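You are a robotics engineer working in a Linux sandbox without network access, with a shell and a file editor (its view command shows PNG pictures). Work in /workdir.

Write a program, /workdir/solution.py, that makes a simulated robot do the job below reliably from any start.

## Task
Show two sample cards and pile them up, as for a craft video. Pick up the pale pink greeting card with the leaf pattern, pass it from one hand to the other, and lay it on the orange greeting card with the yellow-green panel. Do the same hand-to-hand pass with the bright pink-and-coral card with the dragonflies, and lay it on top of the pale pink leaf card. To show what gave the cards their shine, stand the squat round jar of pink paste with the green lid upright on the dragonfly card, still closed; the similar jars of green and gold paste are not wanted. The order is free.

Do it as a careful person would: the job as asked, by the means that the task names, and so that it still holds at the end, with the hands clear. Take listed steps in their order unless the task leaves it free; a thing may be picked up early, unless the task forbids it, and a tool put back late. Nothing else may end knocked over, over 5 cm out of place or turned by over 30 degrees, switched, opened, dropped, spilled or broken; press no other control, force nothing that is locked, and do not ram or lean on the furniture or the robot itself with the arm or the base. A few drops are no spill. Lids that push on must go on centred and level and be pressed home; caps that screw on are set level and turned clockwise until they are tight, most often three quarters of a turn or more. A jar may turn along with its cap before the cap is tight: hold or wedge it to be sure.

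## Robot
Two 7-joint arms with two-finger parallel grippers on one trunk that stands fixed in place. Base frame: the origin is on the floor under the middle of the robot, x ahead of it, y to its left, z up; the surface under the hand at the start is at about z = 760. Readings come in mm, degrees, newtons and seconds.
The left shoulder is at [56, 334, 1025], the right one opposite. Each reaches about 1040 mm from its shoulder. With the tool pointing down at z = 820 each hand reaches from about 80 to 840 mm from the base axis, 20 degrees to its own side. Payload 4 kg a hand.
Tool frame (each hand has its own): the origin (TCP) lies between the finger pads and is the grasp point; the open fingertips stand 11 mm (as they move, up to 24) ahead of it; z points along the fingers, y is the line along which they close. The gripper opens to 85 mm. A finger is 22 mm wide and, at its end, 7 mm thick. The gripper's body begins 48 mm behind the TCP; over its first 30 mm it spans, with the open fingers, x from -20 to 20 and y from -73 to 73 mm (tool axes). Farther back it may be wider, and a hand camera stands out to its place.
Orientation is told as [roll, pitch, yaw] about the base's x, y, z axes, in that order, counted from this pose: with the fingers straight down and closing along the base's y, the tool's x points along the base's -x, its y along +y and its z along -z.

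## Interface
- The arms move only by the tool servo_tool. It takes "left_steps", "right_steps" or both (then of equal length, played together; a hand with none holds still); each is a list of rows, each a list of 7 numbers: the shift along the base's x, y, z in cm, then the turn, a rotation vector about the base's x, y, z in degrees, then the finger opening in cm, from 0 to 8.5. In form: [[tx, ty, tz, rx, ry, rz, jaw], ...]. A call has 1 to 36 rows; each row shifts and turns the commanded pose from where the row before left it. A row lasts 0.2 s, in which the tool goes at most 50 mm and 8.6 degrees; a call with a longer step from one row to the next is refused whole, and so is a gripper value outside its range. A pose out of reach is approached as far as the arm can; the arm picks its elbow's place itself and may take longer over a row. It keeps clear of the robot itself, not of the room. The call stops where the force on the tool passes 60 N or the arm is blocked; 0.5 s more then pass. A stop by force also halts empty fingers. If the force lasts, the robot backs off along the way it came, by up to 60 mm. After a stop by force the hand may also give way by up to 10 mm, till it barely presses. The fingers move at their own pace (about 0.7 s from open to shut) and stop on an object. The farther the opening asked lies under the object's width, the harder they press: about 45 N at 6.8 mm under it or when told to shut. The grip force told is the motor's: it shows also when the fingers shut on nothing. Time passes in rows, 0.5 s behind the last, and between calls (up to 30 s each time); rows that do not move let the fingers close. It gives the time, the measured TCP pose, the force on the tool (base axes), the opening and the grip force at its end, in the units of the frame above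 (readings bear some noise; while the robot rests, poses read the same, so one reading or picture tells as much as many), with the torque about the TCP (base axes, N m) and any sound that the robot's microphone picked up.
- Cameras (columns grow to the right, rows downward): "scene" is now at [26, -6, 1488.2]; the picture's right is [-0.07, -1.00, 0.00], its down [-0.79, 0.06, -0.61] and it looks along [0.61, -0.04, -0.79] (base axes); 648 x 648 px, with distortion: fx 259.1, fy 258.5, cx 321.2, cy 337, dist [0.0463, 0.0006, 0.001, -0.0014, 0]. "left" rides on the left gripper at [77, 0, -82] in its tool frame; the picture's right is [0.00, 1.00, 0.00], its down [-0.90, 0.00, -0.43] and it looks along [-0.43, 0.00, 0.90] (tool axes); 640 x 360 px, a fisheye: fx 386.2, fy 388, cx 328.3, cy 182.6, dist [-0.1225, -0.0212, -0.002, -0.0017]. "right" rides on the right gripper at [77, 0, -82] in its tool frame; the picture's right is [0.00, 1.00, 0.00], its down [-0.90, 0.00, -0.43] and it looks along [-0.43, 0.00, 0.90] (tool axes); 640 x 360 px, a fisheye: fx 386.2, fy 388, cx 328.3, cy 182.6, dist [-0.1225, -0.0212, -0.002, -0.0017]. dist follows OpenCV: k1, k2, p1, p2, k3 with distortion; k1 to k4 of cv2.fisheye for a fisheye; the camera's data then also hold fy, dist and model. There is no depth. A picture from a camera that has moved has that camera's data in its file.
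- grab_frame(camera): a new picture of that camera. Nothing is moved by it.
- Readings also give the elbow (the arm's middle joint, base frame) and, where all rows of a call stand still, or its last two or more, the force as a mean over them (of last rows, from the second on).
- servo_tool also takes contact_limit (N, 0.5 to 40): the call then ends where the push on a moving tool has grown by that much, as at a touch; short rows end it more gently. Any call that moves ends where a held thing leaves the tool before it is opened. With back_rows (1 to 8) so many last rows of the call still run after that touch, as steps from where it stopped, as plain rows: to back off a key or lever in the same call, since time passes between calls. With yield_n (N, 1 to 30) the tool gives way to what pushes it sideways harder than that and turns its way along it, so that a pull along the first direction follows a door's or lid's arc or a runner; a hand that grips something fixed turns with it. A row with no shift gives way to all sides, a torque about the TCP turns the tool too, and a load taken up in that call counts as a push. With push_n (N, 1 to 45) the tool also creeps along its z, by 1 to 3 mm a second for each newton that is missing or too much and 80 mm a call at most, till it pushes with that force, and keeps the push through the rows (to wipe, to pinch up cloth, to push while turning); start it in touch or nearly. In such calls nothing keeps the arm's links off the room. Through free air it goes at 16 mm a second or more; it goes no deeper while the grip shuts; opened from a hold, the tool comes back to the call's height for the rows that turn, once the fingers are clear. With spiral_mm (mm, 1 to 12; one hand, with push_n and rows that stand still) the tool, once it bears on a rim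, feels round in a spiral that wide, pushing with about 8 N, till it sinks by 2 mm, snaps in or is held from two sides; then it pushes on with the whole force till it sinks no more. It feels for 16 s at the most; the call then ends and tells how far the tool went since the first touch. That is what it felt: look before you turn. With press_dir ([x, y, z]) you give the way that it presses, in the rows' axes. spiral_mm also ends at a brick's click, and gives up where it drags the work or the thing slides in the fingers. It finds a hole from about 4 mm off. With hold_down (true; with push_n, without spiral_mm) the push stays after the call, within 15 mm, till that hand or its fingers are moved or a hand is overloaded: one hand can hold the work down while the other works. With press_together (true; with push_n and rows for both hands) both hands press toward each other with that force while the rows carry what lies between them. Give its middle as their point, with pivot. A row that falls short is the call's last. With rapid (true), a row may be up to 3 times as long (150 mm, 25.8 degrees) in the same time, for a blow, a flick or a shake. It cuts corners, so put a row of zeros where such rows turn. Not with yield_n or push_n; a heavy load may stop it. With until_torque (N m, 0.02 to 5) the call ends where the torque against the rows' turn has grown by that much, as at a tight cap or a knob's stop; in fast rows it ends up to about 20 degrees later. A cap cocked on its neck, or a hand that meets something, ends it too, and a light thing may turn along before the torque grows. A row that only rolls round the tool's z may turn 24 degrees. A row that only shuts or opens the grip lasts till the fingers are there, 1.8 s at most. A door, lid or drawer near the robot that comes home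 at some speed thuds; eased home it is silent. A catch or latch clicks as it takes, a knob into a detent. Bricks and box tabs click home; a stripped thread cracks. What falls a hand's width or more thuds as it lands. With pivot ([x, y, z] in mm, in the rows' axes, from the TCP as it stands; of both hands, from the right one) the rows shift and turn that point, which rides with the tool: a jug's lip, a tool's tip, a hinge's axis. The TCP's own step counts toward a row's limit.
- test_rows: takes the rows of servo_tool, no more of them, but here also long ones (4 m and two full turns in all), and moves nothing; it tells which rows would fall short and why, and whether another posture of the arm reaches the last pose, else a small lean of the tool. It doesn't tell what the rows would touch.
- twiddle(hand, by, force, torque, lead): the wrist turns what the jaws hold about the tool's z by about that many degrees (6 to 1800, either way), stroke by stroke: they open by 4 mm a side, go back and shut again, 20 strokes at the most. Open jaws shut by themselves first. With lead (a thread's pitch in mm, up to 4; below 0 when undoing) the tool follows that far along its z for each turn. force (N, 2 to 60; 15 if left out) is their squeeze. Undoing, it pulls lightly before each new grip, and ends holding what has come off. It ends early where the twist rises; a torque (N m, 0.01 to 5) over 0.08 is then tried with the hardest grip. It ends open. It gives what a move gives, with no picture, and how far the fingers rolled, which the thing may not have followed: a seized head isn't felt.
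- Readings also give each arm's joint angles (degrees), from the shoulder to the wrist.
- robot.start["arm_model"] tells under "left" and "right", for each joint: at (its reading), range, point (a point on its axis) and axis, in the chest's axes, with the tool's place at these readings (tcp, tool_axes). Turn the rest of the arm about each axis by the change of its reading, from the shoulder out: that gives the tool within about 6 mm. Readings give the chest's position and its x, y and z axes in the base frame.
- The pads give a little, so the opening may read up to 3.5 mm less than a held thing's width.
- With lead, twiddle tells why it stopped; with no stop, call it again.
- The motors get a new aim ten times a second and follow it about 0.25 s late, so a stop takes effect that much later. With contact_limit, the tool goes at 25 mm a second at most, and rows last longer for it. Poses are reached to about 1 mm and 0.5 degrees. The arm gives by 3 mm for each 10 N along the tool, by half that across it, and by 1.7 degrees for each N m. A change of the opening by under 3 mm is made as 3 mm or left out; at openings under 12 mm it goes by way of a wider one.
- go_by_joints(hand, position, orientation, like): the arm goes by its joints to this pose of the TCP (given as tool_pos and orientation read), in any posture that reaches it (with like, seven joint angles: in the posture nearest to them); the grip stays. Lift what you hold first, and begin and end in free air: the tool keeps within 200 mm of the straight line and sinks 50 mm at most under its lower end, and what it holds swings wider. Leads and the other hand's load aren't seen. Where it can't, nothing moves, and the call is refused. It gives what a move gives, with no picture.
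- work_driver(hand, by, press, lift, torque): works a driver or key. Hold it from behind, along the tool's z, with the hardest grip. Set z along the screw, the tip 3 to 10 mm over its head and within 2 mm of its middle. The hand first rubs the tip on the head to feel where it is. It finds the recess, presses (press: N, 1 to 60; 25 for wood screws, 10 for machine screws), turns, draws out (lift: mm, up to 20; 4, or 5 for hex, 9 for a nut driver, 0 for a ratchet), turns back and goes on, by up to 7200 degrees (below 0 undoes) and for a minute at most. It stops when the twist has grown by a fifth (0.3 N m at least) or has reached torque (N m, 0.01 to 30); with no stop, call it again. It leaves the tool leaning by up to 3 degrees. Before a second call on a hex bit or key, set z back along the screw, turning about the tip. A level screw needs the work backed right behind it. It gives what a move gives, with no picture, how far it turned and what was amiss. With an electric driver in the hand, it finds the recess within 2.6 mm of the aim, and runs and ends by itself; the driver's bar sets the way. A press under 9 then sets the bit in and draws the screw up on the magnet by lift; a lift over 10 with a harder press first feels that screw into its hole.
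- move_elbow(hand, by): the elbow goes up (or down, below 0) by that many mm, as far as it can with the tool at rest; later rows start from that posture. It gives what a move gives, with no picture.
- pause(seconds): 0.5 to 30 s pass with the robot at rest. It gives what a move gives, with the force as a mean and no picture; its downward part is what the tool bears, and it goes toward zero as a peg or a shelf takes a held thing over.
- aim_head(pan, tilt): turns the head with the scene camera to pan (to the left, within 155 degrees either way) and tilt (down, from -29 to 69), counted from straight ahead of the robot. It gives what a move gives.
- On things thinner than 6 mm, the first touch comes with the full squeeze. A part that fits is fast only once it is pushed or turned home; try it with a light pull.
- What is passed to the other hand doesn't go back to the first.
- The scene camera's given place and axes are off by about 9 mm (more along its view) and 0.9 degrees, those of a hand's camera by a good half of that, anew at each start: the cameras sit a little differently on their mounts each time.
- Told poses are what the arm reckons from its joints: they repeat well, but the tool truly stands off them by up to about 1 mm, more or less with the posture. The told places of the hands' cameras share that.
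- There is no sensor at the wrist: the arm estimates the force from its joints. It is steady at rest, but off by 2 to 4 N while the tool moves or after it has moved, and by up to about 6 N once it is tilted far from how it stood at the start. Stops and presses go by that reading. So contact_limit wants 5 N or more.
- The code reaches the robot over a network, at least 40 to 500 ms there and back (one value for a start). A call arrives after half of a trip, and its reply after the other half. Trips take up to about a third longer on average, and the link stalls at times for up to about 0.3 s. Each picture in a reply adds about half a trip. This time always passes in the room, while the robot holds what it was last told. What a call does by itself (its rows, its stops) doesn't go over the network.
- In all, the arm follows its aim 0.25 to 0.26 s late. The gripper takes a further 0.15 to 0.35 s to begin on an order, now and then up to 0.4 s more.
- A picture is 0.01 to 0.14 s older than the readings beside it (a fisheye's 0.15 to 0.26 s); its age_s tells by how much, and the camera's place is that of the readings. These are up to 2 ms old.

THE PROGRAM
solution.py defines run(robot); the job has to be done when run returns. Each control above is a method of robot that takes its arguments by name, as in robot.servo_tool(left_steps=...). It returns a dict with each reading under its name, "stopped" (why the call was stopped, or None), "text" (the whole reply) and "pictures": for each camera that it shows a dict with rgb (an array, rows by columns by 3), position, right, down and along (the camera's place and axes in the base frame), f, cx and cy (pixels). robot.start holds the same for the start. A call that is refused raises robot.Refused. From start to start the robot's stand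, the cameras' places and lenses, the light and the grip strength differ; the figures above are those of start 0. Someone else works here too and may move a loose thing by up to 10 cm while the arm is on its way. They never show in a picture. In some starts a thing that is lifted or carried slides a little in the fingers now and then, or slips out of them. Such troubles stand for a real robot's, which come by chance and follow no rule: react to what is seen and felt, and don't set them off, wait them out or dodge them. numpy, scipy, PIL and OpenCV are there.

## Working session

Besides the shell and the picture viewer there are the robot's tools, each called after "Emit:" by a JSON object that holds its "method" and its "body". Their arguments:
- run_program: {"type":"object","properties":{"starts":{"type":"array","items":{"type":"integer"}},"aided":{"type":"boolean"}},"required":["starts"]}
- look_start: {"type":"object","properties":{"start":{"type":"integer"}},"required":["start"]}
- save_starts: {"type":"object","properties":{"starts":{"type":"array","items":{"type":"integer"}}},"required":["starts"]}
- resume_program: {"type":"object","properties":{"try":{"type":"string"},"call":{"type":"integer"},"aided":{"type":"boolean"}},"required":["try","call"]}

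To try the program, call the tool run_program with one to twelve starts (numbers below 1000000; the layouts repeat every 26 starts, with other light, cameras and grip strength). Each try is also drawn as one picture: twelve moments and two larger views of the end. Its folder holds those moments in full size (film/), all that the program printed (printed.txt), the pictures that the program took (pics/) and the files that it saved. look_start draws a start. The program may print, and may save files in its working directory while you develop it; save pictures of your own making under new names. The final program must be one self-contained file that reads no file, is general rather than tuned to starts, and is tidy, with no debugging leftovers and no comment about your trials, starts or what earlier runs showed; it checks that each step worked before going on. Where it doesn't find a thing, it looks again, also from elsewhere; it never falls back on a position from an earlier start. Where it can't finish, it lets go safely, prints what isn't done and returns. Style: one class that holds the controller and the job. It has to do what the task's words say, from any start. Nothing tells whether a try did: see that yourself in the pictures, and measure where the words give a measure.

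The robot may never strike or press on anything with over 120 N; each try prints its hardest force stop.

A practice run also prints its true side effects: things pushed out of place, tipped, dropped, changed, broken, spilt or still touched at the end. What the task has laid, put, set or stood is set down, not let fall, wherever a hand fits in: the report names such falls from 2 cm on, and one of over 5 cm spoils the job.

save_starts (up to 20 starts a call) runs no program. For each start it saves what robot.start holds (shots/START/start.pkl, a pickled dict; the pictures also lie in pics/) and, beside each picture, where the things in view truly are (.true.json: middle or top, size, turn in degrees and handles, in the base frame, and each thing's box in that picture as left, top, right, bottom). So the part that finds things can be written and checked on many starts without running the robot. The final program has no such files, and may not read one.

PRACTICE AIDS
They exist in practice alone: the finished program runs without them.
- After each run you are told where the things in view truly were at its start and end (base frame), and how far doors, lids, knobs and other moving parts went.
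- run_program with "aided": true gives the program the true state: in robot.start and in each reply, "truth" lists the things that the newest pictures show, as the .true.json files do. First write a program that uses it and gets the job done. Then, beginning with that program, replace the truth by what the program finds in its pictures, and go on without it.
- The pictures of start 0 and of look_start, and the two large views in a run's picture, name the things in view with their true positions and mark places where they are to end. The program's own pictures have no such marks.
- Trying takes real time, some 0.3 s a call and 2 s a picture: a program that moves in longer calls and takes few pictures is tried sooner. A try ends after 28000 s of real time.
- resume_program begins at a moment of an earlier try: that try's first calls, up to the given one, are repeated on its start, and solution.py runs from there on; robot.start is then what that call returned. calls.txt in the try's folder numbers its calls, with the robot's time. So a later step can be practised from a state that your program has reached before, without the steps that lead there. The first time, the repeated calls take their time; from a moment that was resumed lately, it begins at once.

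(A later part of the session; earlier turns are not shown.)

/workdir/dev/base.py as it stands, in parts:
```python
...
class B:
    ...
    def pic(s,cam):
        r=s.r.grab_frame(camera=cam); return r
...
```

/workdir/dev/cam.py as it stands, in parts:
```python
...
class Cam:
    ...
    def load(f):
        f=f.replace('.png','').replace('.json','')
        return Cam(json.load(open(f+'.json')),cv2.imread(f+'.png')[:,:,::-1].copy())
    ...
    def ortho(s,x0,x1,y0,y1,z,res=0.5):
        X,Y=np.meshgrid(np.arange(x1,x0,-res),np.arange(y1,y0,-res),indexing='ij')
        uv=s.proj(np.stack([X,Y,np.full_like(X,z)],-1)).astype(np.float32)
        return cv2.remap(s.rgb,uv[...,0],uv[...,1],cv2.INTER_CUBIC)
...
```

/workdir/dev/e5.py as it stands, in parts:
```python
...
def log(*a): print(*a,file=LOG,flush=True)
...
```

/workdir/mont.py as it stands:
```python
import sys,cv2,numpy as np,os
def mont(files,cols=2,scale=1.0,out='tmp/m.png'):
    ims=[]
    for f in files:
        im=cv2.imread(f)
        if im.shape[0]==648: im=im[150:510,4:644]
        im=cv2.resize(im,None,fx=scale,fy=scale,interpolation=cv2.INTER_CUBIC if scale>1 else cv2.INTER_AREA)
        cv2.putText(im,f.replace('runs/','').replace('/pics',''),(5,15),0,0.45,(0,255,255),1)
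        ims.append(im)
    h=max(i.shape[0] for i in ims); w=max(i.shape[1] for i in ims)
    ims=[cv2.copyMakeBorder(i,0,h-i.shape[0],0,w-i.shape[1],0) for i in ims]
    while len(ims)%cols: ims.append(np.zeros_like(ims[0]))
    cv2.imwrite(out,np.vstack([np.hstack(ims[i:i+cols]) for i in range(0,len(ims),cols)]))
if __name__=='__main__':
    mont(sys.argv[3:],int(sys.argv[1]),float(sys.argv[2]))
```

View /workdir/runs/008_start10/film.png

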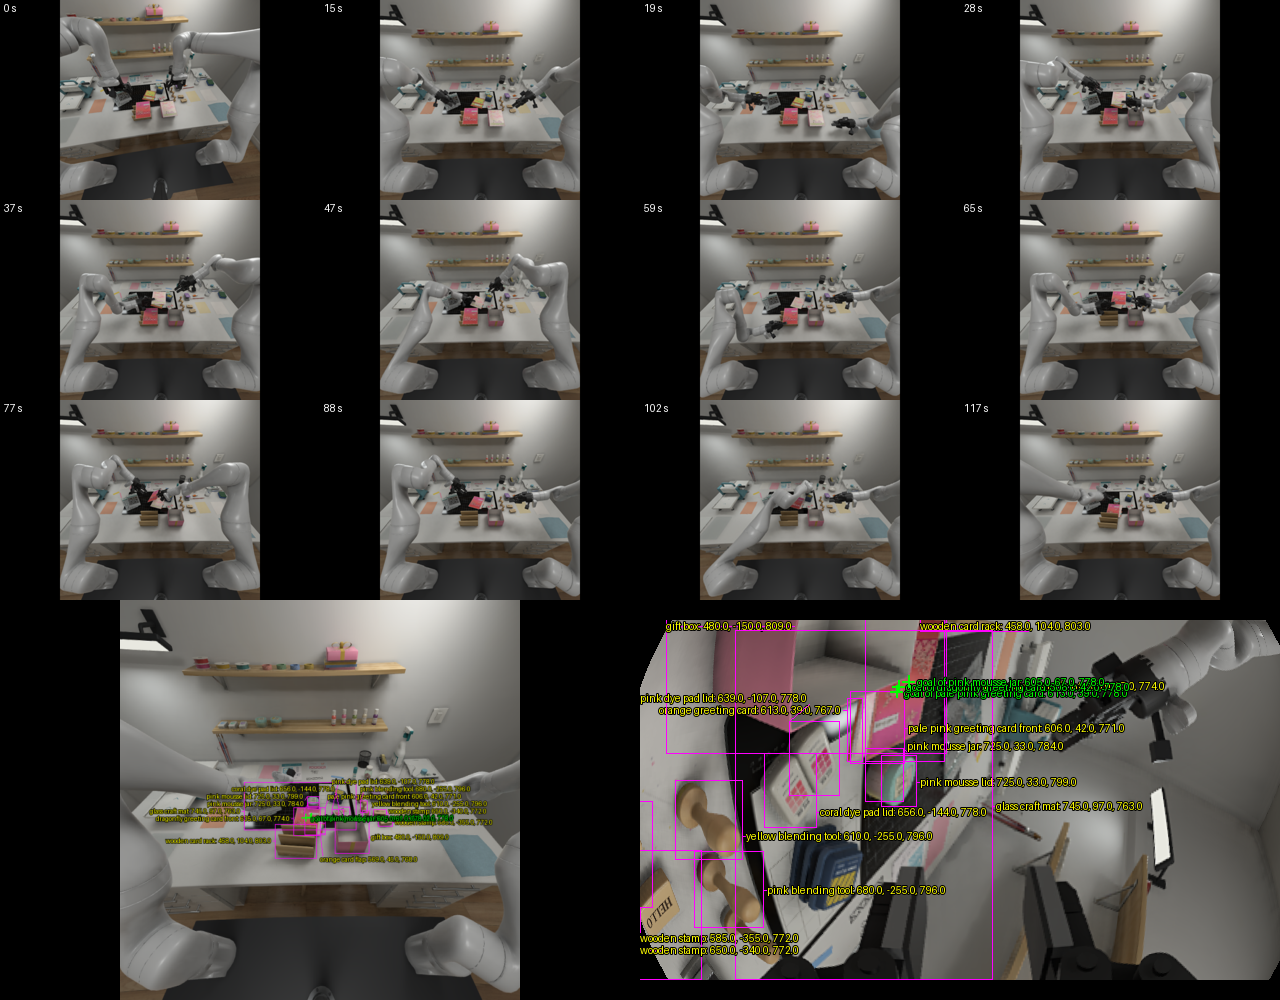

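```bash
cd /workdir && python3 mont.py 2 1 runs/008_start10/pics/099_left.png runs/008_start10/pics/104_left.png runs/008_start10/pics/107_left.png $(ls runs/008_start7/pics/*_left.png | tail -2 | head -1)
```

```text
(no output)
```

View /workdir/tmp/m.png

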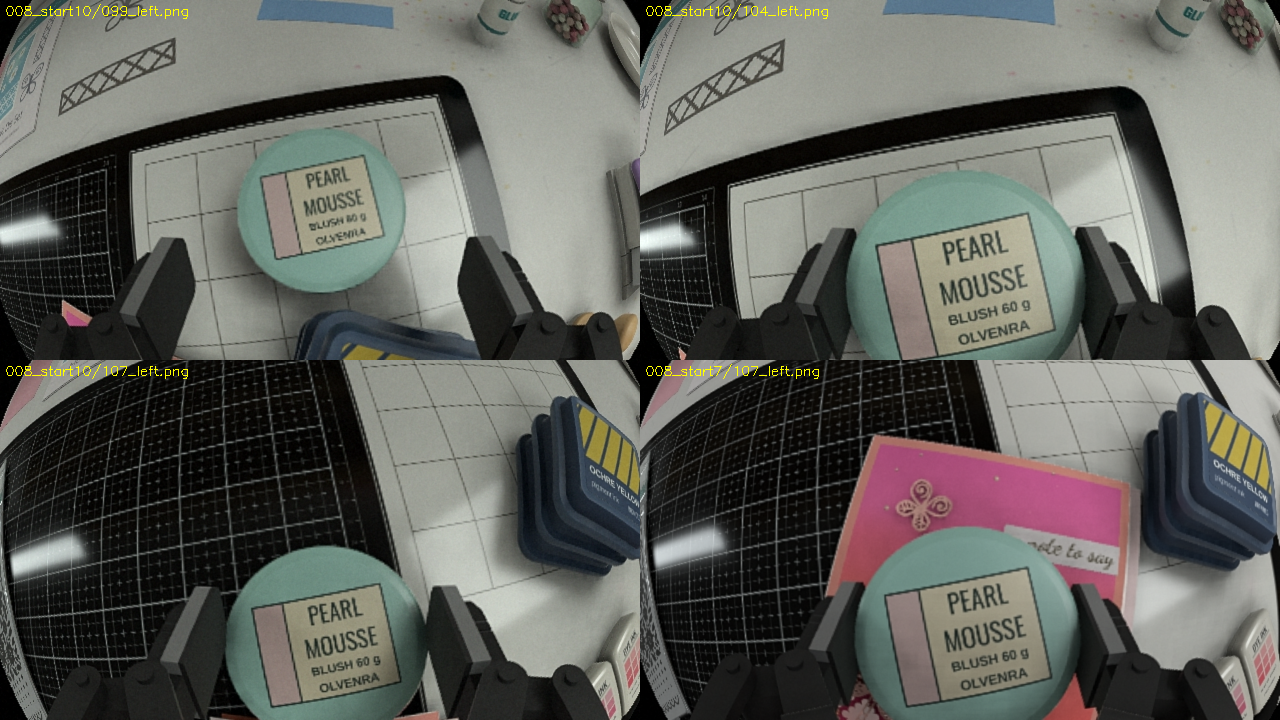

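```bash
cd /workdir && cat > tmp/an1.py <<'E'
import pickle,glob,numpy as np,sys
from scipy.spatial.transform import Rotation as Rot
R0=np.diag([-1.,1,-1])
PALE,DRAG,ORA,JAR='pale pink greeting card','dragonfly greeting card','orange greeting card','pink mousse jar'
for d in sorted(glob.glob('runs/00[78]_*')):
    S=pickle.load(open(d+'/shots.pkl','rb')); print(d)
    first={}
    card=0; out=[]
    for s in S:
        seen={}
        for t in s['truth']: seen.setdefault(t['name'],t)
        for n,t in seen.items():
            if n in (PALE,DRAG,JAR) or 'front' in n or 'mousse lid' in n: continue
            c=np.array(t['centre'])
            if n in first and np.linalg.norm(c-first[n])>3 and sum(x['name']==n for x in s['truth'])==1 and not any(k in n for k in('stamp','folder','sheet','pad','jar','bottle')): print('   moved',s['tag'],n,first[n],c)
            first[n]=c
        tag=s['tag']
        if tag=='pre' and s['read']['left_finger_gap']<40 and s['read']['left_tool_pos'][0]<450: card=1
        n=[PALE,DRAG][card]; g,t=[('right','left'),('left','right')][card]
        h={'shut':g,'H':g,'H2':g,'both':t,'passed':t,'over':t,'near':t,'down':t}.get(tag)
        if tag in('jshut','jover'): n=JAR;h='left'
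        if h and n in seen:
            p=np.array(s['read'][h+'_tool_pos']);R=Rot.from_euler('xyz',s['read'][h+'_orientation'],degrees=True).as_matrix()@R0
            out.append((tag,np.round(R.T@(np.array(seen[n]['centre'])-p)).astype(int).tolist()))
    last=None
    print('   ',' '.join(f'{a}{b[0]},{b[1]},{b[2]}' for i,(a,b) in enumerate(out) if i==0 or out[i-1][0]!=a))
E
python3 tmp/an1.py
```

```text
runs/007_start0
    shut-61,-1,50 H-60,0,50 H2-60,0,49 both-9,1,67 passed-9,1,67 over-10,0,67 near-10,0,67 down-10,0,67 shut-66,1,73 H-66,1,73 H2-66,1,73 both-8,-1,65 passed-8,-1,65 over-8,-1,64 near-8,-1,64 down-8,-1,65 jshut-11,0,13 jover-12,0,13
runs/007_start1
    shut-61,-2,50 H-62,-1,50 H2-60,-1,50 both-10,0,67 passed-10,-1,67 over-9,1,68 near-9,1,67 down-9,1,67 shut-66,0,74 H-65,0,73 H2-65,0,73 both-8,-1,65 passed-9,-2,64 over-8,-1,65 near-9,-1,65 down-9,-1,65 jshut-12,0,14 jover-12,0,14
runs/007_start2
    shut-61,-1,51 H-61,-1,50 H2-62,-1,50 both-10,1,66 passed-10,0,66 over-10,-1,66 near-10,-1,66 down-10,-1,67 shut-66,1,74 H-66,1,75 H2-65,0,75 both-8,-1,64 passed-8,-1,64 over-7,-1,64 near-8,-1,64 down-7,-1,64 jshut-9,2,12 jover-9,1,12
runs/007_start4
    shut-61,-1,51 H-61,0,50 H2-61,-1,50 both-9,1,67 passed-9,1,66 over-9,1,67 near-9,1,68 down-9,1,68 shut-66,0,74 H-66,1,73 H2-65,1,73 both-9,-1,63 passed-9,0,63 over-9,-1,63 near-9,-1,63 down-9,-1,63 jshut-11,0,13 jover-11,0,13
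runs/008_start10
   moved jover orange greeting card [727.  12. 767.] [613.  39. 767.]
   moved jover orange card flap [685.  24. 768.] [570.  45. 768.]
   moved end wooden card rack [480. 100. 803.] [458. 104. 803.]
    shut-60,-2,51 H-59,-2,51 H2-59,-2,52 both-10,1,66 passed-10,1,66 over-10,1,66 near-10,1,66 down-11,1,66 shut-65,1,73 H-66,1,73 H2-66,1,73 both-8,-2,64 passed-8,-2,64 over-8,-2,63 near-7,-2,63 down-8,-3,63 jshut-12,0,14 jover-25,0,30
runs/008_start11
    shut-61,-1,49 H-60,-1,50 H2-60,-1,50 both-10,0,67 passed-11,0,68 over-11,1,68 near-11,0,68 down-10,0,68 shut-66,0,74 H-66,0,74 H2-66,0,74 both-9,-2,64 passed-8,-2,64 over-8,-1,64 near-8,-2,64 down-8,-1,64 jshut-10,1,12 jover-11,1,12
runs/008_start12
    shut-60,-1,51 H-60,-1,51 H2-60,-1,51 both-10,0,68 passed-9,1,68 over-11,0,68 near-10,1,68 down-10,0,68 shut-65,0,74 H-65,1,74 H2-65,1,74 both-8,-2,64 passed-8,-1,64 over-8,-2,64 near-8,-1,65 down-8,-1,64 jshut-12,0,12 jover-12,0,13
runs/008_start5
    shut-60,0,51 H-60,0,51 H2-60,0,50 both-10,0,67 passed-10,1,68 over-9,1,68 near-9,1,67 down-9,0,67 shut-66,0,74 H-65,1,74 H2-65,1,74 both-9,-1,65 passed-8,0,66 over-8,-2,65 near-8,-2,66 down-8,-1,65 jshut-12,-1,13 jover-12,0,14
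runs/008_start6
    shut-61,-1,50 H-61,-1,50 H2-61,-1,50 both-11,0,67 passed-10,1,67 over-10,1,68 near-9,1,68 down-10,1,68 shut-66,0,74 H-66,1,73 H2-65,1,73 both-9,-1,65 passed-9,-1,64 over-9,-1,65 near-8,-1,65 down-9,-1,65 jshut-12,1,13 jover-11,0,13
runs/008_start7
    shut-60,-1,51 H-60,-1,50 H2-60,-1,50 both-10,0,66 passed-10,0,66 over-11,0,67 near-10,1,66 down-11,1,66 shut-66,1,74 H-66,0,74 H2-66,1,73 both-8,-2,65 passed-8,-1,65 over-8,-3,66 near-7,-2,66 down-8,-2,66 jshut-11,0,13 jover-11,1,13
runs/008_start8
    shut-61,-1,50 H-61,-1,50 H2-61,-1,50 both-9,1,67 passed-9,1,67 over-9,1,67 near-9,0,66 down-9,1,67 shut-65,0,74 H-65,1,73 H2-65,0,73 both-9,-1,66 passed-8,-1,67 over-8,-1,67 near-9,-2,67 down-9,-1,67 jshut-12,1,12 jover-12,0,13
runs/008_start9
    shut-60,1,51 H-60,0,51 H2-60,0,51 both-10,1,67 passed-10,1,67 over-10,1,66 near-9,1,67 down-10,1,66 shut-65,1,74 H-65,1,74 H2-64,1,74 both-9,0,64 passed-9,1,64 over-8,1,63 near-9,1,63 down-9,1,64 jshut-11,0,13 jover-11,0,13
```

```bash
cd /workdir && cat dev/cam.py dev/kin.py; python3 -c "
import pickle
S=pickle.load(open('runs/008_start10/shots.pkl','rb'))
for t in S[-2]['truth']: print(t)
"
```

```text
import numpy as np, cv2, json
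class Cam:
    def __init__(s,d,rgb=None):
        s.p=np.array(d['position'],float)
        A=np.array([d['right'],d['down'],d['along']],float); u,_,v=np.linalg.svd(A); s.A=u@v
        s.f=np.array([d['f'],d.get('fy',d['f'])]); s.c=np.array([d['cx'],d['cy']]); s.k=np.array(d['dist'],float); s.fish=d['model']=='fisheye'
        s.rgb=rgb if rgb is not None else d.get('rgb')
        s.K=np.array([[s.f[0],0,s.c[0]],[0,s.f[1],s.c[1]],[0,0,1]])
    @staticmethod
    def load(f):
        f=f.replace('.png','').replace('.json','')
        return Cam(json.load(open(f+'.json')),cv2.imread(f+'.png')[:,:,::-1].copy())
    def proj(s,P):
        q=(np.asarray(P,float)-s.p)@s.A.T
        if s.fish:
            r=np.hypot(q[...,0],q[...,1])+1e-9; t=np.arctan2(r,q[...,2]); t2=t*t; k=s.k
            d=t*(1+t2*(k[0]+t2*(k[1]+t2*(k[2]+t2*k[3]))))/r
            return q[...,:2]*d[...,None]*s.f+s.c
        x=q[...,0]/q[...,2]; y=q[...,1]/q[...,2]; r2=x*x+y*y; k=s.k
        g=1+r2*(k[0]+r2*(k[1]+r2*k[4]))
        return np.stack([x*g+2*k[2]*x*y+k[3]*(r2+2*x*x),y*g+k[2]*(r2+2*y*y)+2*k[3]*x*y],-1)*s.f+s.c
    def ray(s,uv):
        uv=np.array(uv,float).reshape(-1,1,2)
        n=(cv2.fisheye.undistortPoints(uv,s.K,s.k[:4]) if s.fish else cv2.undistortPoints(uv,s.K,s.k)).reshape(-1,2)
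        d=np.column_stack([n,np.ones(len(n))])@s.A
        return d/np.linalg.norm(d,axis=1,keepdims=True)
    def onz(s,uv,z):
        d=s.ray(uv); return s.p+d*((z-s.p[2])/d[:,2])[:,None]
    def ortho(s,x0,x1,y0,y1,z,res=0.5):
        X,Y=np.meshgrid(np.arange(x1,x0,-res),np.arange(y1,y0,-res),indexing='ij')
        uv=s.proj(np.stack([X,Y,np.full_like(X,z)],-1)).astype(np.float32)
        return cv2.remap(s.rgb,uv[...,0],uv[...,1],cv2.INTER_CUBIC)
def tri(obs):
    A=np.zeros((3,3));b=np.zeros(3)
    for c,uv in obs:
        d=c.ray(uv)[0]; M=np.eye(3)-np.outer(d,d); A+=M; b+=M@c.p
    return np.linalg.solve(A,b)
import numpy as np, pickle
from scipy.spatial.transform import Rotation as Rot
S=pickle.load(open('/workdir/shots/0/start.pkl','rb'))
CH=np.array([0,0,1024.8])
def rot(a,t):
    K=np.array([[0,-a[2],a[1]],[a[2],0,-a[0]],[-a[1],a[0],0]]); return np.eye(3)+np.sin(t)*K+(1-np.cos(t))*K@K
class Arm:
    def __init__(s,h):
        m=S['arm_model'][h]; s.at=np.array(m['at']); s.rng=np.array(m['range']); s.pt=np.array(m['point'])+CH
        s.ax=np.array(m['axis']); s.ax/=np.linalg.norm(s.ax,axis=1,keepdims=True); s.tcp=np.array(m['tcp'])+CH
        u,_,v=np.linalg.svd(np.array(m['tool_axes']).T); s.R=u@v
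    def fk(s,q):
        R=np.eye(3);t=np.zeros(3);P=[];A=[]
        for i in range(7):
            P.append(R@s.pt[i]+t);A.append(R@s.ax[i])
            r=rot(s.ax[i],np.radians(q[i]-s.at[i])); t=t+R@(s.pt[i]-r@s.pt[i]); R=R@r
        return R@s.tcp+t,R@s.R,np.array(P),np.array(A)
    def ik(s,p,R,q,it=60):
        q=np.array(q,float)
        for _ in range(it):
            t,Q,P,A=s.fk(q)
            e=np.r_[(p-t)/300,Rot.from_matrix(R@Q.T).as_rotvec()]
            if np.linalg.norm(e)<1e-3: return q,True
            J=np.vstack([np.cross(A,t-P).T/300,A.T])
            dq=np.degrees(J.T@np.linalg.solve(J@J.T+1e-3*np.eye(6),e)); m=np.abs(dq).max()
            if m>20: dq*=20/m
            q=np.clip(q+dq,s.rng[:,0],s.rng[:,1])
        return q,False
    def margin(s,q): return np.minimum(q-s.rng[:,0],s.rng[:,1]-q).min()
    def sols(s,p,R,n=30,seed=0):
        g=np.random.default_rng(seed);out=[]
        for i in range(n):
            q0=g.uniform(s.rng[:,0],s.rng[:,1])*0.8; q0[1]=abs(q0[1])
            q,ok=s.ik(np.array(p,float),R,q0)
            if ok and q[1]>0: out.append(q)
        return out
ARM={h:Arm(h) for h in('left','right')}
{'name': 'pale pink greeting card', 'centre': [606.0, 42.0, 770.0], 'size': [129.0, 169.0, 1.0], 'yaw': -101.0, 'tilt': 0, 'foot_top_z': [769.0, 770.0]}
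{'name': 'orange greeting card', 'centre': [613.0, 39.0, 767.0], 'size': [127.0, 157.0, 2.0], 'yaw': -102.0, 'tilt': 0, 'foot_top_z': [766.0, 768.0]}
{'name': 'dragonfly greeting card', 'centre': [605.0, 67.0, 772.0], 'size': [133.0, 181.0, 1.0], 'yaw': -96.0, 'tilt': 0, 'foot_top_z': [771.0, 773.0]}
{'name': 'pink mousse jar', 'centre': [725.0, 33.0, 784.0], 'size': [66.0, 66.0, 36.0], 'yaw': -89.0, 'tilt': 0, 'foot_top_z': [766.0, 802.0]}
{'name': 'dragonfly greeting card front', 'centre': [605.0, 67.0, 774.0], 'handles': [[598.0, 1.0, 773.0]], 'moves': 'turns', 'axis': [-1.0, 0.1, 0.0], 'pivot': [611.0, 133.0, 772.0], 'now': -0.0, 'shut_open': [0.0, 178.0]}
{'name': 'yellow blending tool', 'centre': [610.0, -255.0, 796.0], 'size': [32.0, 32.0, 73.0], 'yaw': -90.0, 'tilt': 0, 'foot_top_z': [760.0, 833.0]}
{'name': 'pale pink greeting card front', 'centre': [606.0, 42.0, 771.0], 'handles': [[594.0, -22.0, 771.0]], 'moves': 'turns', 'axis': [-0.98, 0.19, 0.0], 'pivot': [619.0, 105.0, 770.0], 'now': -0.0, 'shut_open': [0.0, 178.0]}
{'name': 'pink mousse lid', 'centre': [725.0, 33.0, 799.0], 'size': [67.0, 67.0, 14.0], 'yaw': -89.0, 'tilt': 0, 'foot_top_z': [793.0, 806.0]}
{'name': 'orange card flap', 'centre': [569.0, 45.0, 768.0], 'handles': [[604.0, 41.0, 769.0]], 'moves': 'turns', 'axis': [-0.21, -0.98, 0.0], 'pivot': [536.0, 56.0, 768.0], 'now': -0.0, 'shut_open': [0.0, 178.0]}
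{'name': 'wooden stamp', 'centre': [585.0, -355.0, 772.0], 'size': [62.0, 34.0, 25.0], 'yaw': -82.0, 'tilt': 0, 'foot_top_z': [760.0, 785.0]}
{'name': 'gift box', 'centre': [480.0, -150.0, 809.0], 'size': [131.0, 131.0, 97.0], 'yaw': -90.0, 'tilt': 0, 'foot_top_z': [760.0, 857.0]}
{'name': 'pink blending tool', 'centre': [680.0, -255.0, 796.0], 'size': [32.0, 32.0, 73.0], 'yaw': -90.0, 'tilt': 0, 'foot_top_z': [760.0, 833.0]}
{'name': 'wooden card rack', 'centre': [458.0, 104.0, 803.0], 'size': [170.0, 120.0, 87.0], 'yaw': -96.0, 'tilt': 0, 'foot_top_z': [760.0, 847.0]}
{'name': 'glass craft mat', 'centre': [745.0, 97.0, 763.0], 'size': [605.0, 370.0, 6.0], 'yaw': -90.0, 'tilt': 0, 'foot_top_z': [760.0, 766.0]}
{'name': 'wooden stamp', 'centre': [650.0, -340.0, 772.0], 'size': [62.0, 34.0, 25.0], 'yaw': -96.0, 'tilt': 0, 'foot_top_z': [760.0, 785.0]}
{'name': 'coral dye pad lid', 'centre': [656.0, -144.0, 778.0], 'size': [39.0, 68.0, 12.0], 'yaw': -66.0, 'tilt': 0, 'foot_top_z': [772.0, 784.0]}
```

```bash
cd /workdir && P=runs/008_start7/pics; python3 mont.py 3 0.66 $P/004_right.png $P/007_right.png $P/011_right.png $P/014_right.png $P/018_right.png $P/019_left.png $P/005_left.png $P/008_left.png $P/012_left.png $P/015_left.png $P/039_right.png $P/043_right.png
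```

```text
[ WARN:0@0.036] global loadsave.cpp:275 findDecoder imread_('runs/008_start7/pics/014_right.png'): can't open/read file: check file path/integrity
Traceback (most recent call last):
  File "/workdir/mont.py", line 15, in <module>
    mont(sys.argv[3:],int(sys.argv[1]),float(sys.argv[2]))
    ~~~~^^^^^^^^^^^^^^^^^^^^^^^^^^^^^^^^^^^^^^^^^^^^^^^^^^
  File "/workdir/mont.py", line 6, in mont
    if im.shape[0]==648: im=im[150:510,4:644]
       ^^^^^^^^
AttributeError: 'NoneType' object has no attribute 'shape'
```

View /workdir/tmp/m.png

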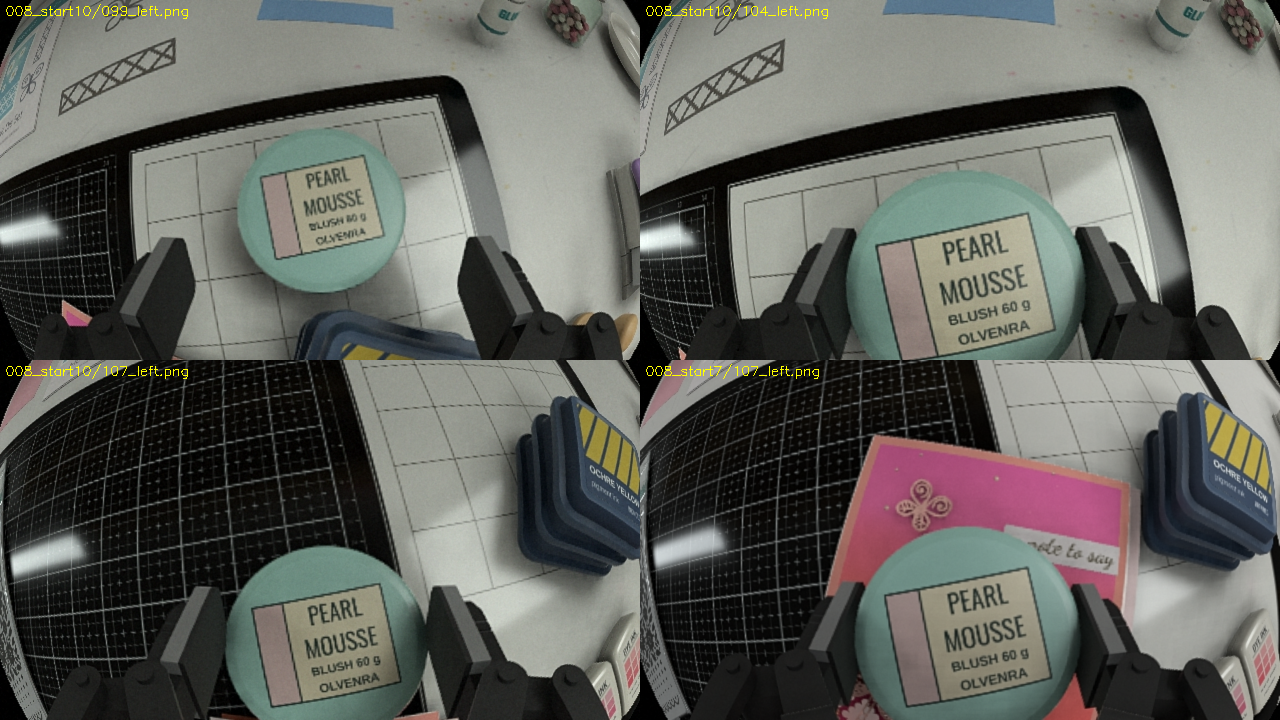

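```bash
cd /workdir && cat > dev/data.py <<'E'
import pickle,glob,json,cv2,numpy as np,os
def load_pic(f):
    f=f.replace('.png','')
    d=json.load(open(f+'.json')); d['rgb']=cv2.imread(f+'.png')[:,:,::-1].copy(); d['file']=f+'.png'; return d
def shots(run):
    S=pickle.load(open(run+'/shots.pkl','rb'))
    F=[f for f in sorted(glob.glob(run+'/pics/*.png')) if not os.path.basename(f).startswith('000')]
    assert len(F)==len(S),(len(F),len(S))
    for s,f in zip(S,F): s['file']=f; assert s['cam'] in f
    return S
def get(S,tag,cam=None,n=0):
    return [s for s in S if s['tag']==tag and (cam is None or s['cam']==cam)][n]
def grid(ims,cols,scale=1,out='/workdir/tmp/m.png'):
    h=max(i.shape[0] for i in ims); w=max(i.shape[1] for i in ims)
    rows=(len(ims)+cols-1)//cols; M=np.zeros((rows*h,cols*w,3),np.uint8)
    for k,i in enumerate(ims):
        if i.ndim==2: i=np.dstack([i]*3)
        M[k//cols*h:k//cols*h+i.shape[0],k%cols*w:k%cols*w+i.shape[1]]=i
    if scale!=1: M=cv2.resize(M,None,fx=scale,fy=scale,interpolation=cv2.INTER_AREA if scale<1 else cv2.INTER_CUBIC)
    cv2.imwrite(out,M[:,:,::-1])
E
cat > tmp/v.py <<'E'
import sys; sys.path.insert(0,'dev')
from data import *
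S=shots('runs/008_start7')
L=[get(S,'cal%d'%k,c) for c in('right','left') for k in range(5)]+[get(S,'passed','right'),get(S,'over','right')]
grid([load_pic(s['file'])['rgb'] for s in L],3,0.66)
E
python3 tmp/v.py
```

```text
(no output)
```

View /workdir/tmp/m.png

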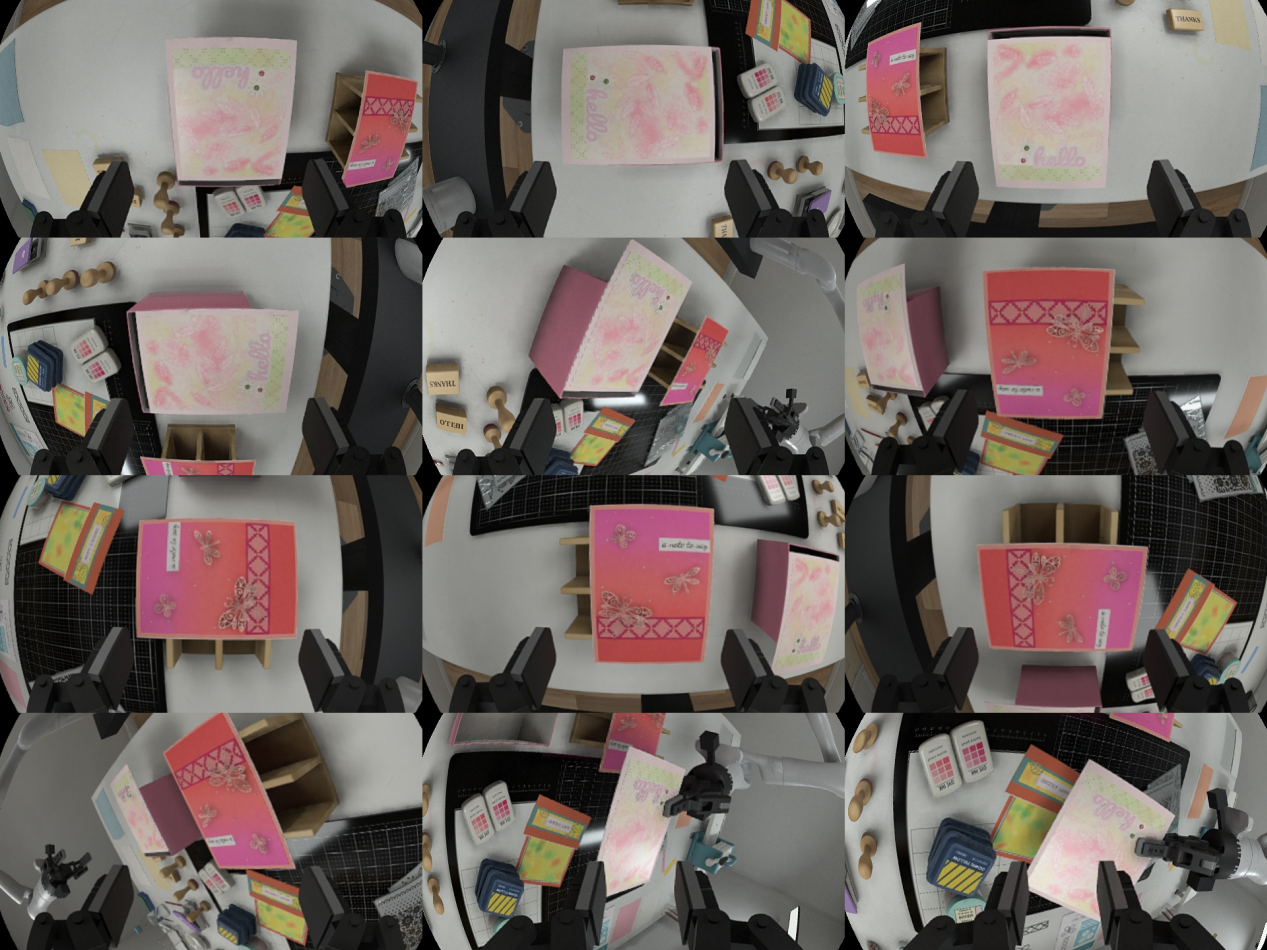

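```bash
cd /workdir && cat > tmp/col.py <<'E'
import sys; sys.path.insert(0,'dev')
from data import *
from cam import Cam
from scipy.spatial.transform import Rotation as Rot
PALE,DRAG,ORA,JAR='pale pink greeting card','dragonfly greeting card','orange greeting card','pink mousse jar'
def lab(rgb): return cv2.cvtColor(rgb.astype(np.float32)/255,cv2.COLOR_RGB2Lab)
ims=[]
for r in range(5,13):
    S=shots('runs/008_start%d'%r)
    row=[]
    for tag,cam,n,half in[('cal2','right',PALE,115),('first','scene',PALE,115),('clear','scene',PALE,115),('cal2','left',DRAG,115),('clear','scene',DRAG,115),('cal1','left',ORA,115),('clear','scene',ORA,115),('clear','scene',JAR,115)]:
        s=get(S,tag,cam); c=Cam(load_pic(s['file'])); C=s['known'][n]['centre']
        row.append(c.ortho(C[0]-half,C[0]+half,C[1]-half,C[1]+half,C[2]+1+(20 if n==JAR else 0),1.5))
    ims+=row
grid(ims,8)
E
python3 tmp/col.py
```

```text
(no output)
```

View /workdir/tmp/m.png

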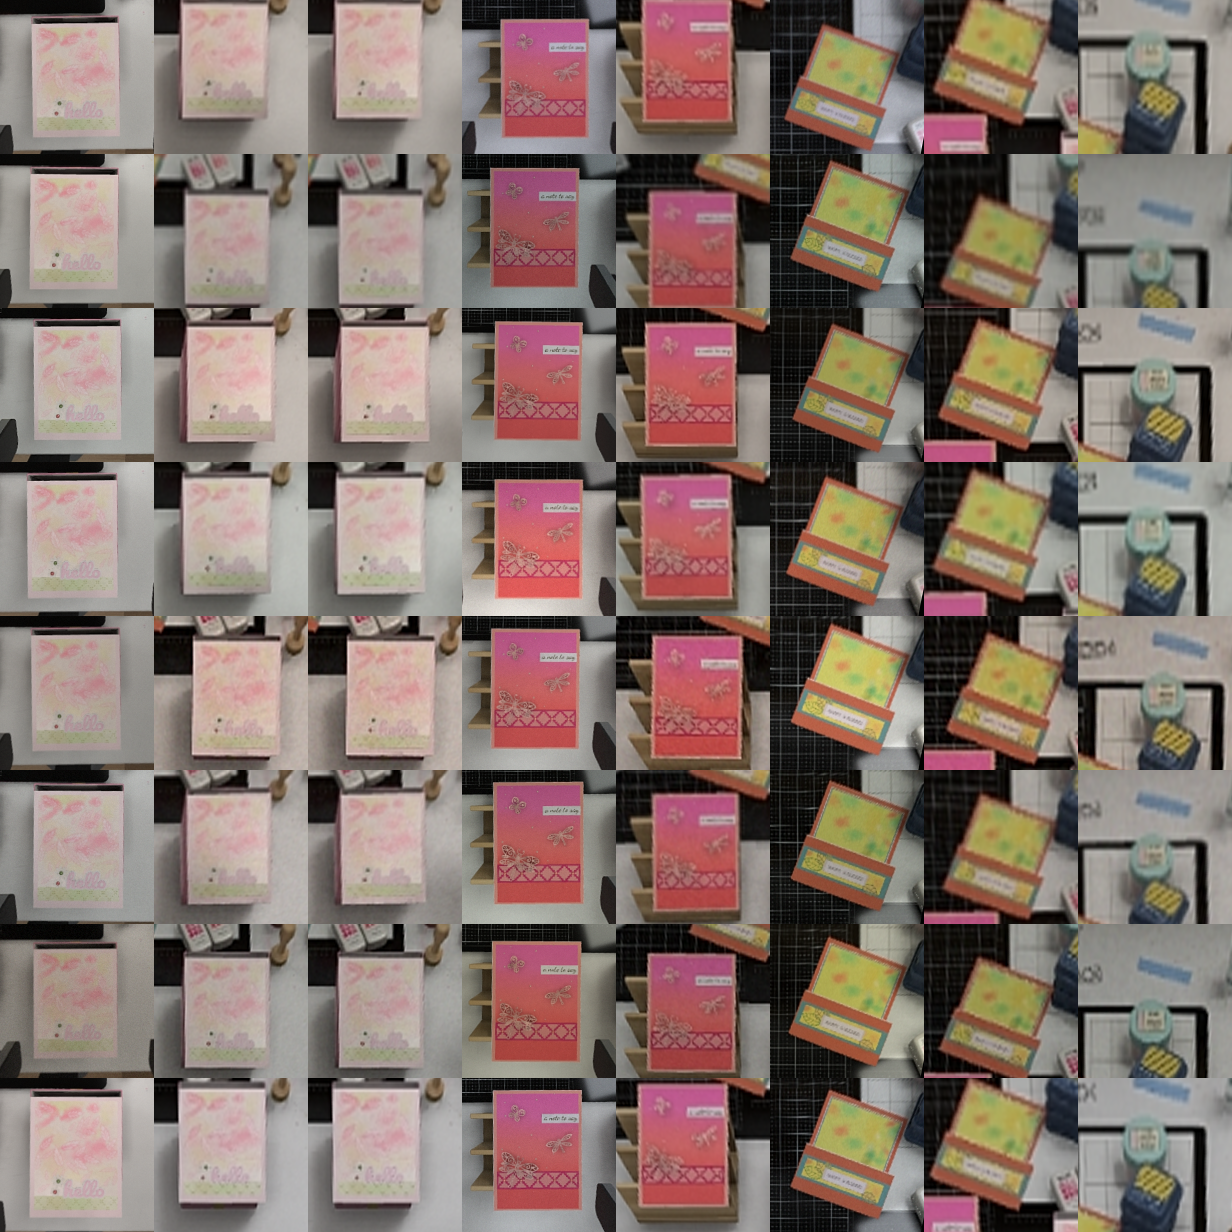

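```bash
cd /workdir && cat > dev/vis.py <<'E'
import numpy as np, cv2
from types import SimpleNamespace
from scipy.spatial.transform import Rotation
from scipy.optimize import least_squares
def turn(axis,deg): return Rotation.from_euler(axis,deg,degrees=True).as_matrix()
def balanced_lab(rgb):
    img=cv2.GaussianBlur(rgb.astype(np.float32),(0,0),0.6)
    px=img[::3,::3].reshape(-1,3)+1
    px=px[(px.min(1)>60)&(px.max(1)<250)]
    grey=np.ones(3)
    for width in (0.25,0.12,0.06):
        tint=np.log(px/grey); tint-=tint.mean(1,keepdims=True)
        near=np.abs(tint).max(1)<width
        if near.sum()>200: grey=grey*np.exp(np.median(tint[near],0))
    level=np.percentile(px[near].mean(1),70) if near.sum()>200 else 160
    return cv2.cvtColor(np.clip(img/grey*(160/level)/255,0,1).astype(np.float32),cv2.COLOR_RGB2Lab),grey,level
def make_view(name,pic):
    u,_,vt=np.linalg.svd(np.array([pic['right'],pic['down'],pic['along']],float))
    lab,grey,level=balanced_lab(pic['rgb'])
    return SimpleNamespace(name=name,rgb=pic['rgb'],lab=lab,grey=grey,level=level,told=(np.array(pic['position'],float),(u@vt).T),
        K=np.array([[pic['f'],0,pic['cx']],[0,pic.get('fy',pic['f']),pic['cy']],[0,0,1]]),dist=np.array(pic['dist'],float),fisheye=pic['model']=='fisheye')
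def placed(view,fix):
    p,A=view.told
    return p+A@fix[:3],A@Rotation.from_rotvec(fix[3:],degrees=True).as_matrix()
def project(view,fix,P):
    p,A=placed(view,fix); q=(P-p)@A; k=view.dist
    r=np.hypot(q[...,0],q[...,1])+1e-9; t=np.arctan2(r,q[...,2]); ok=t<1.15; t=np.minimum(t,1.15)
    if view.fisheye: d=t*np.polyval([k[3],k[2],k[1],k[0],1],t*t); xy=q[...,:2]*(d/r)[...,None]
    else:
        xy=q[...,:2]*(np.tan(t)/r)[...,None]; x,y=xy[...,0],xy[...,1]; r2=x*x+y*y; g=np.polyval([k[4],k[1],k[0],1],r2)
        xy=np.stack([x*g+2*k[2]*x*y+k[3]*(r2+2*x*x),y*g+k[2]*(r2+2*y*y)+2*k[3]*x*y],-1)
    return np.where(ok[...,None],xy*np.diag(view.K)[:2]+view.K[:2,2],-99).astype(np.float32)
def flatten(view,fix,pose,half,step,img=None):
    c,F=pose
    u,v=[np.arange(-round(h/step),round(h/step)+1)*step for h in half]
    P=c+u[:,None,None]*F[:,0]+v[None,:,None]*F[:,1]
    return cv2.remap(view.lab if img is None else img,project(view,fix,P),None,cv2.INTER_LINEAR)
E
cat > tmp/col.py <<'E'
import sys; sys.path.insert(0,'dev')
from data import *
from vis import *
import json
np.set_printoptions(precision=0,suppress=True,linewidth=200)
PALE,DRAG,ORA,JAR='pale pink greeting card','dragonfly greeting card','orange greeting card','pink mousse jar'
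Z=np.zeros(6)
for r in range(5,13):
    S=shots('runs/008_start%d'%r)
    for tag,cam in[('clear','scene'),('cal2','right'),('cal1','left')]:
        s=get(S,tag,cam); v=make_view(cam,load_pic(s['file'])); o=f'{r} {cam[:2]} g{np.round(v.grey*100)} l{v.level:.0f} '
        for n,off,half in[(PALE,(10,0,1),(45,40)),(DRAG,(45,0,1),(25,40)),(DRAG,(-45,0,1),(25,40)),(ORA,(30,0,1),(25,30))]:
            if cam=='right' and n!=PALE or cam=='left' and n==PALE: continue
            t=s['known'][n]; F=turn('z',t['yaw']+90); im=flatten(v,Z,(t['centre']+F@off,F),half,2).reshape(-1,3)
            o+=n[:2]+str(np.percentile(im,[10,50,90],axis=0).T.round().astype(int).tolist()).replace(' ','')+' '
        print(o)
E
python3 tmp/col.py
```

```text
5 sc g[104. 100.  96.] l151 pa[[73,77,83],[2,7,14],[1,3,7]] dr[[53,54,58],[29,40,43],[0,10,17]] dr[[45,47,50],[23,42,45],[10,19,23]] or[[49,66,70],[-17,-11,16],[28,36,41]] 
5 ri g[102. 100.  98.] l172 pa[[64,68,70],[2,8,16],[2,3,8]] 
5 le g[ 98.  99. 104.] l163 dr[[49,51,63],[4,43,46],[-10,-5,3]] dr[[41,50,55],[21,36,44],[7,11,20]] or[[61,67,69],[-15,-10,3],[29,40,44]] 
6 sc g[101. 101.  98.] l138 pa[[73,77,79],[3,9,15],[2,4,8]] dr[[20,54,59],[10,37,47],[-9,-5,2]] dr[[48,52,55],[24,38,43],[10,17,20]] or[[20,67,72],[-12,0,7],[3,25,43]] 
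6 ri g[102. 101.  97.] l171 pa[[65,68,71],[2,7,16],[2,3,8]] 
6 le g[ 97. 102. 101.] l153 dr[[50,52,58],[13,42,45],[-7,3,12]] dr[[42,48,56],[22,43,45],[7,11,22]] or[[62,67,69],[-18,-10,-2],[34,40,43]] 
7 sc g[105. 100.  95.] l155 pa[[76,79,81],[3,7,13],[1,3,7]] dr[[51,52,66],[16,41,44],[-8,-1,9]] dr[[43,46,53],[23,36,44],[8,12,22]] or[[64,68,70],[-17,-11,-6],[37,40,45]] 
7 ri g[100. 101.  99.] l171 pa[[65,68,71],[2,7,16],[2,4,8]] 
7 le g[101. 101.  98.] l155 dr[[47,51,57],[20,41,44],[-9,0,8]] dr[[40,47,55],[19,37,44],[7,10,22]] or[[61,64,66],[-16,-10,-1],[34,39,43]] 
8 sc g[100. 102.  98.] l153 pa[[77,79,84],[3,7,14],[2,3,7]] dr[[53,55,68],[18,41,45],[-8,0,10]] dr[[45,48,54],[25,38,45],[9,12,22]] or[[67,70,72],[-17,-12,-8],[37,41,46]] 
8 ri g[101. 100.  98.] l171 pa[[65,68,71],[2,7,16],[2,3,8]] 
8 le g[103. 100.  97.] l176 dr[[49,52,62],[9,42,44],[-9,-1,7]] dr[[40,47,55],[21,37,44],[7,11,21]] or[[59,62,65],[-17,-10,-4],[32,38,42]] 
9 sc g[106. 100.  94.] l149 pa[[74,77,80],[4,9,15],[2,4,8]] dr[[52,54,64],[26,43,48],[-10,-2,6]] dr[[44,50,54],[24,36,45],[9,12,21]] or[[66,70,71],[-17,-10,-3],[39,41,45]] 
9 ri g[102. 100.  97.] l146 pa[[68,72,75],[2,8,16],[2,4,9]] 
9 le g[101. 101.  98.] l188 dr[[51,53,60],[14,42,45],[-8,2,10]] dr[[42,48,56],[20,41,44],[7,11,22]] or[[62,66,68],[-17,-10,-1],[34,39,42]] 
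10 sc g[103. 100.  97.] l147 pa[[78,80,83],[3,8,14],[2,3,7]] dr[[52,53,64],[24,43,47],[-9,-4,4]] dr[[45,50,54],[24,34,44],[9,12,20]] or[[65,69,71],[-15,-9,-1],[33,41,46]] 
10 ri g[100. 101.  99.] l161 pa[[66,69,72],[2,8,16],[2,4,8]] 
10 le g[101. 102.  97.] l153 dr[[48,50,57],[21,41,44],[-8,1,8]] dr[[38,46,54],[19,34,43],[7,10,21]] or[[60,64,66],[-16,-10,-1],[34,39,42]] 
11 sc g[101. 101.  98.] l138 pa[[74,77,81],[3,9,15],[1,3,8]] dr[[51,53,68],[16,42,47],[-9,-5,1]] dr[[44,51,54],[24,35,42],[8,12,20]] or[[51,68,70],[-14,-8,9],[12,39,46]] 
11 ri g[105. 101.  95.] l141 pa[[64,68,70],[2,7,16],[2,3,8]] 
11 le g[104. 103.  94.] l157 dr[[49,51,61],[15,41,45],[-8,1,9]] dr[[38,46,54],[20,39,44],[8,11,22]] or[[63,68,69],[-18,-10,-2],[35,41,46]] 
12 sc g[100. 100. 100.] l154 pa[[74,77,81],[3,8,15],[2,3,7]] dr[[53,55,66],[15,40,44],[-3,5,14]] dr[[46,48,54],[31,43,46],[9,18,23]] or[[65,69,71],[-18,-11,-6],[34,39,44]] 
12 ri g[102. 100.  98.] l174 pa[[66,70,72],[2,8,16],[2,3,8]] 
12 le g[ 99. 100. 101.] l163 dr[[49,51,57],[18,41,44],[-8,0,9]] dr[[38,45,53],[19,36,43],[7,10,21]] or[[63,67,69],[-17,-10,-2],[34,40,44]] 
```

```bash
cd /workdir && cat > tmp/col2.py <<'E'
import sys; sys.path.insert(0,'dev')
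from data import *
from vis import *
Z=np.zeros(6)
COL={'pale':[((58,3,-3),(100,10,16)),((52,10,-3),(100,26,14)),((55,-12,8),(100,-1,26))],
 'drag':[((40,30,-18),(75,70,4)),((38,28,4),(75,70,27))],
 'ora':[((50,-30,27),(90,12,70)),((35,16,23),(70,42,50))],
 'jar':[((45,-32,-6),(85,-11,10))]}
ims=[]
for r in(6,9):
    S=shots('runs/008_start%d'%r)
    v=make_view('scene',load_pic(get(S,'clear','scene')['file']))
    pose=(np.array([700,0,790.]),turn('z',180))
    lab=flatten(v,Z,pose,(420,780),2.5); rgb=flatten(v,Z,pose,(420,780),2.5,v.rgb)
    o=np.zeros_like(rgb)
    for cs,pal in zip(COL.values(),[[(255,200,200),(255,120,160),(150,255,150)],[(255,0,255),(255,0,0)],[(255,255,0),(255,128,0)],[(0,255,255)]]):
        for (lo,hi),p in zip(cs,pal): o[cv2.inRange(lab,lo,hi)>0]=p
    ims+=[rgb,o]
grid(ims,2)
E
python3 tmp/col2.py
```

```text
(no output)
```

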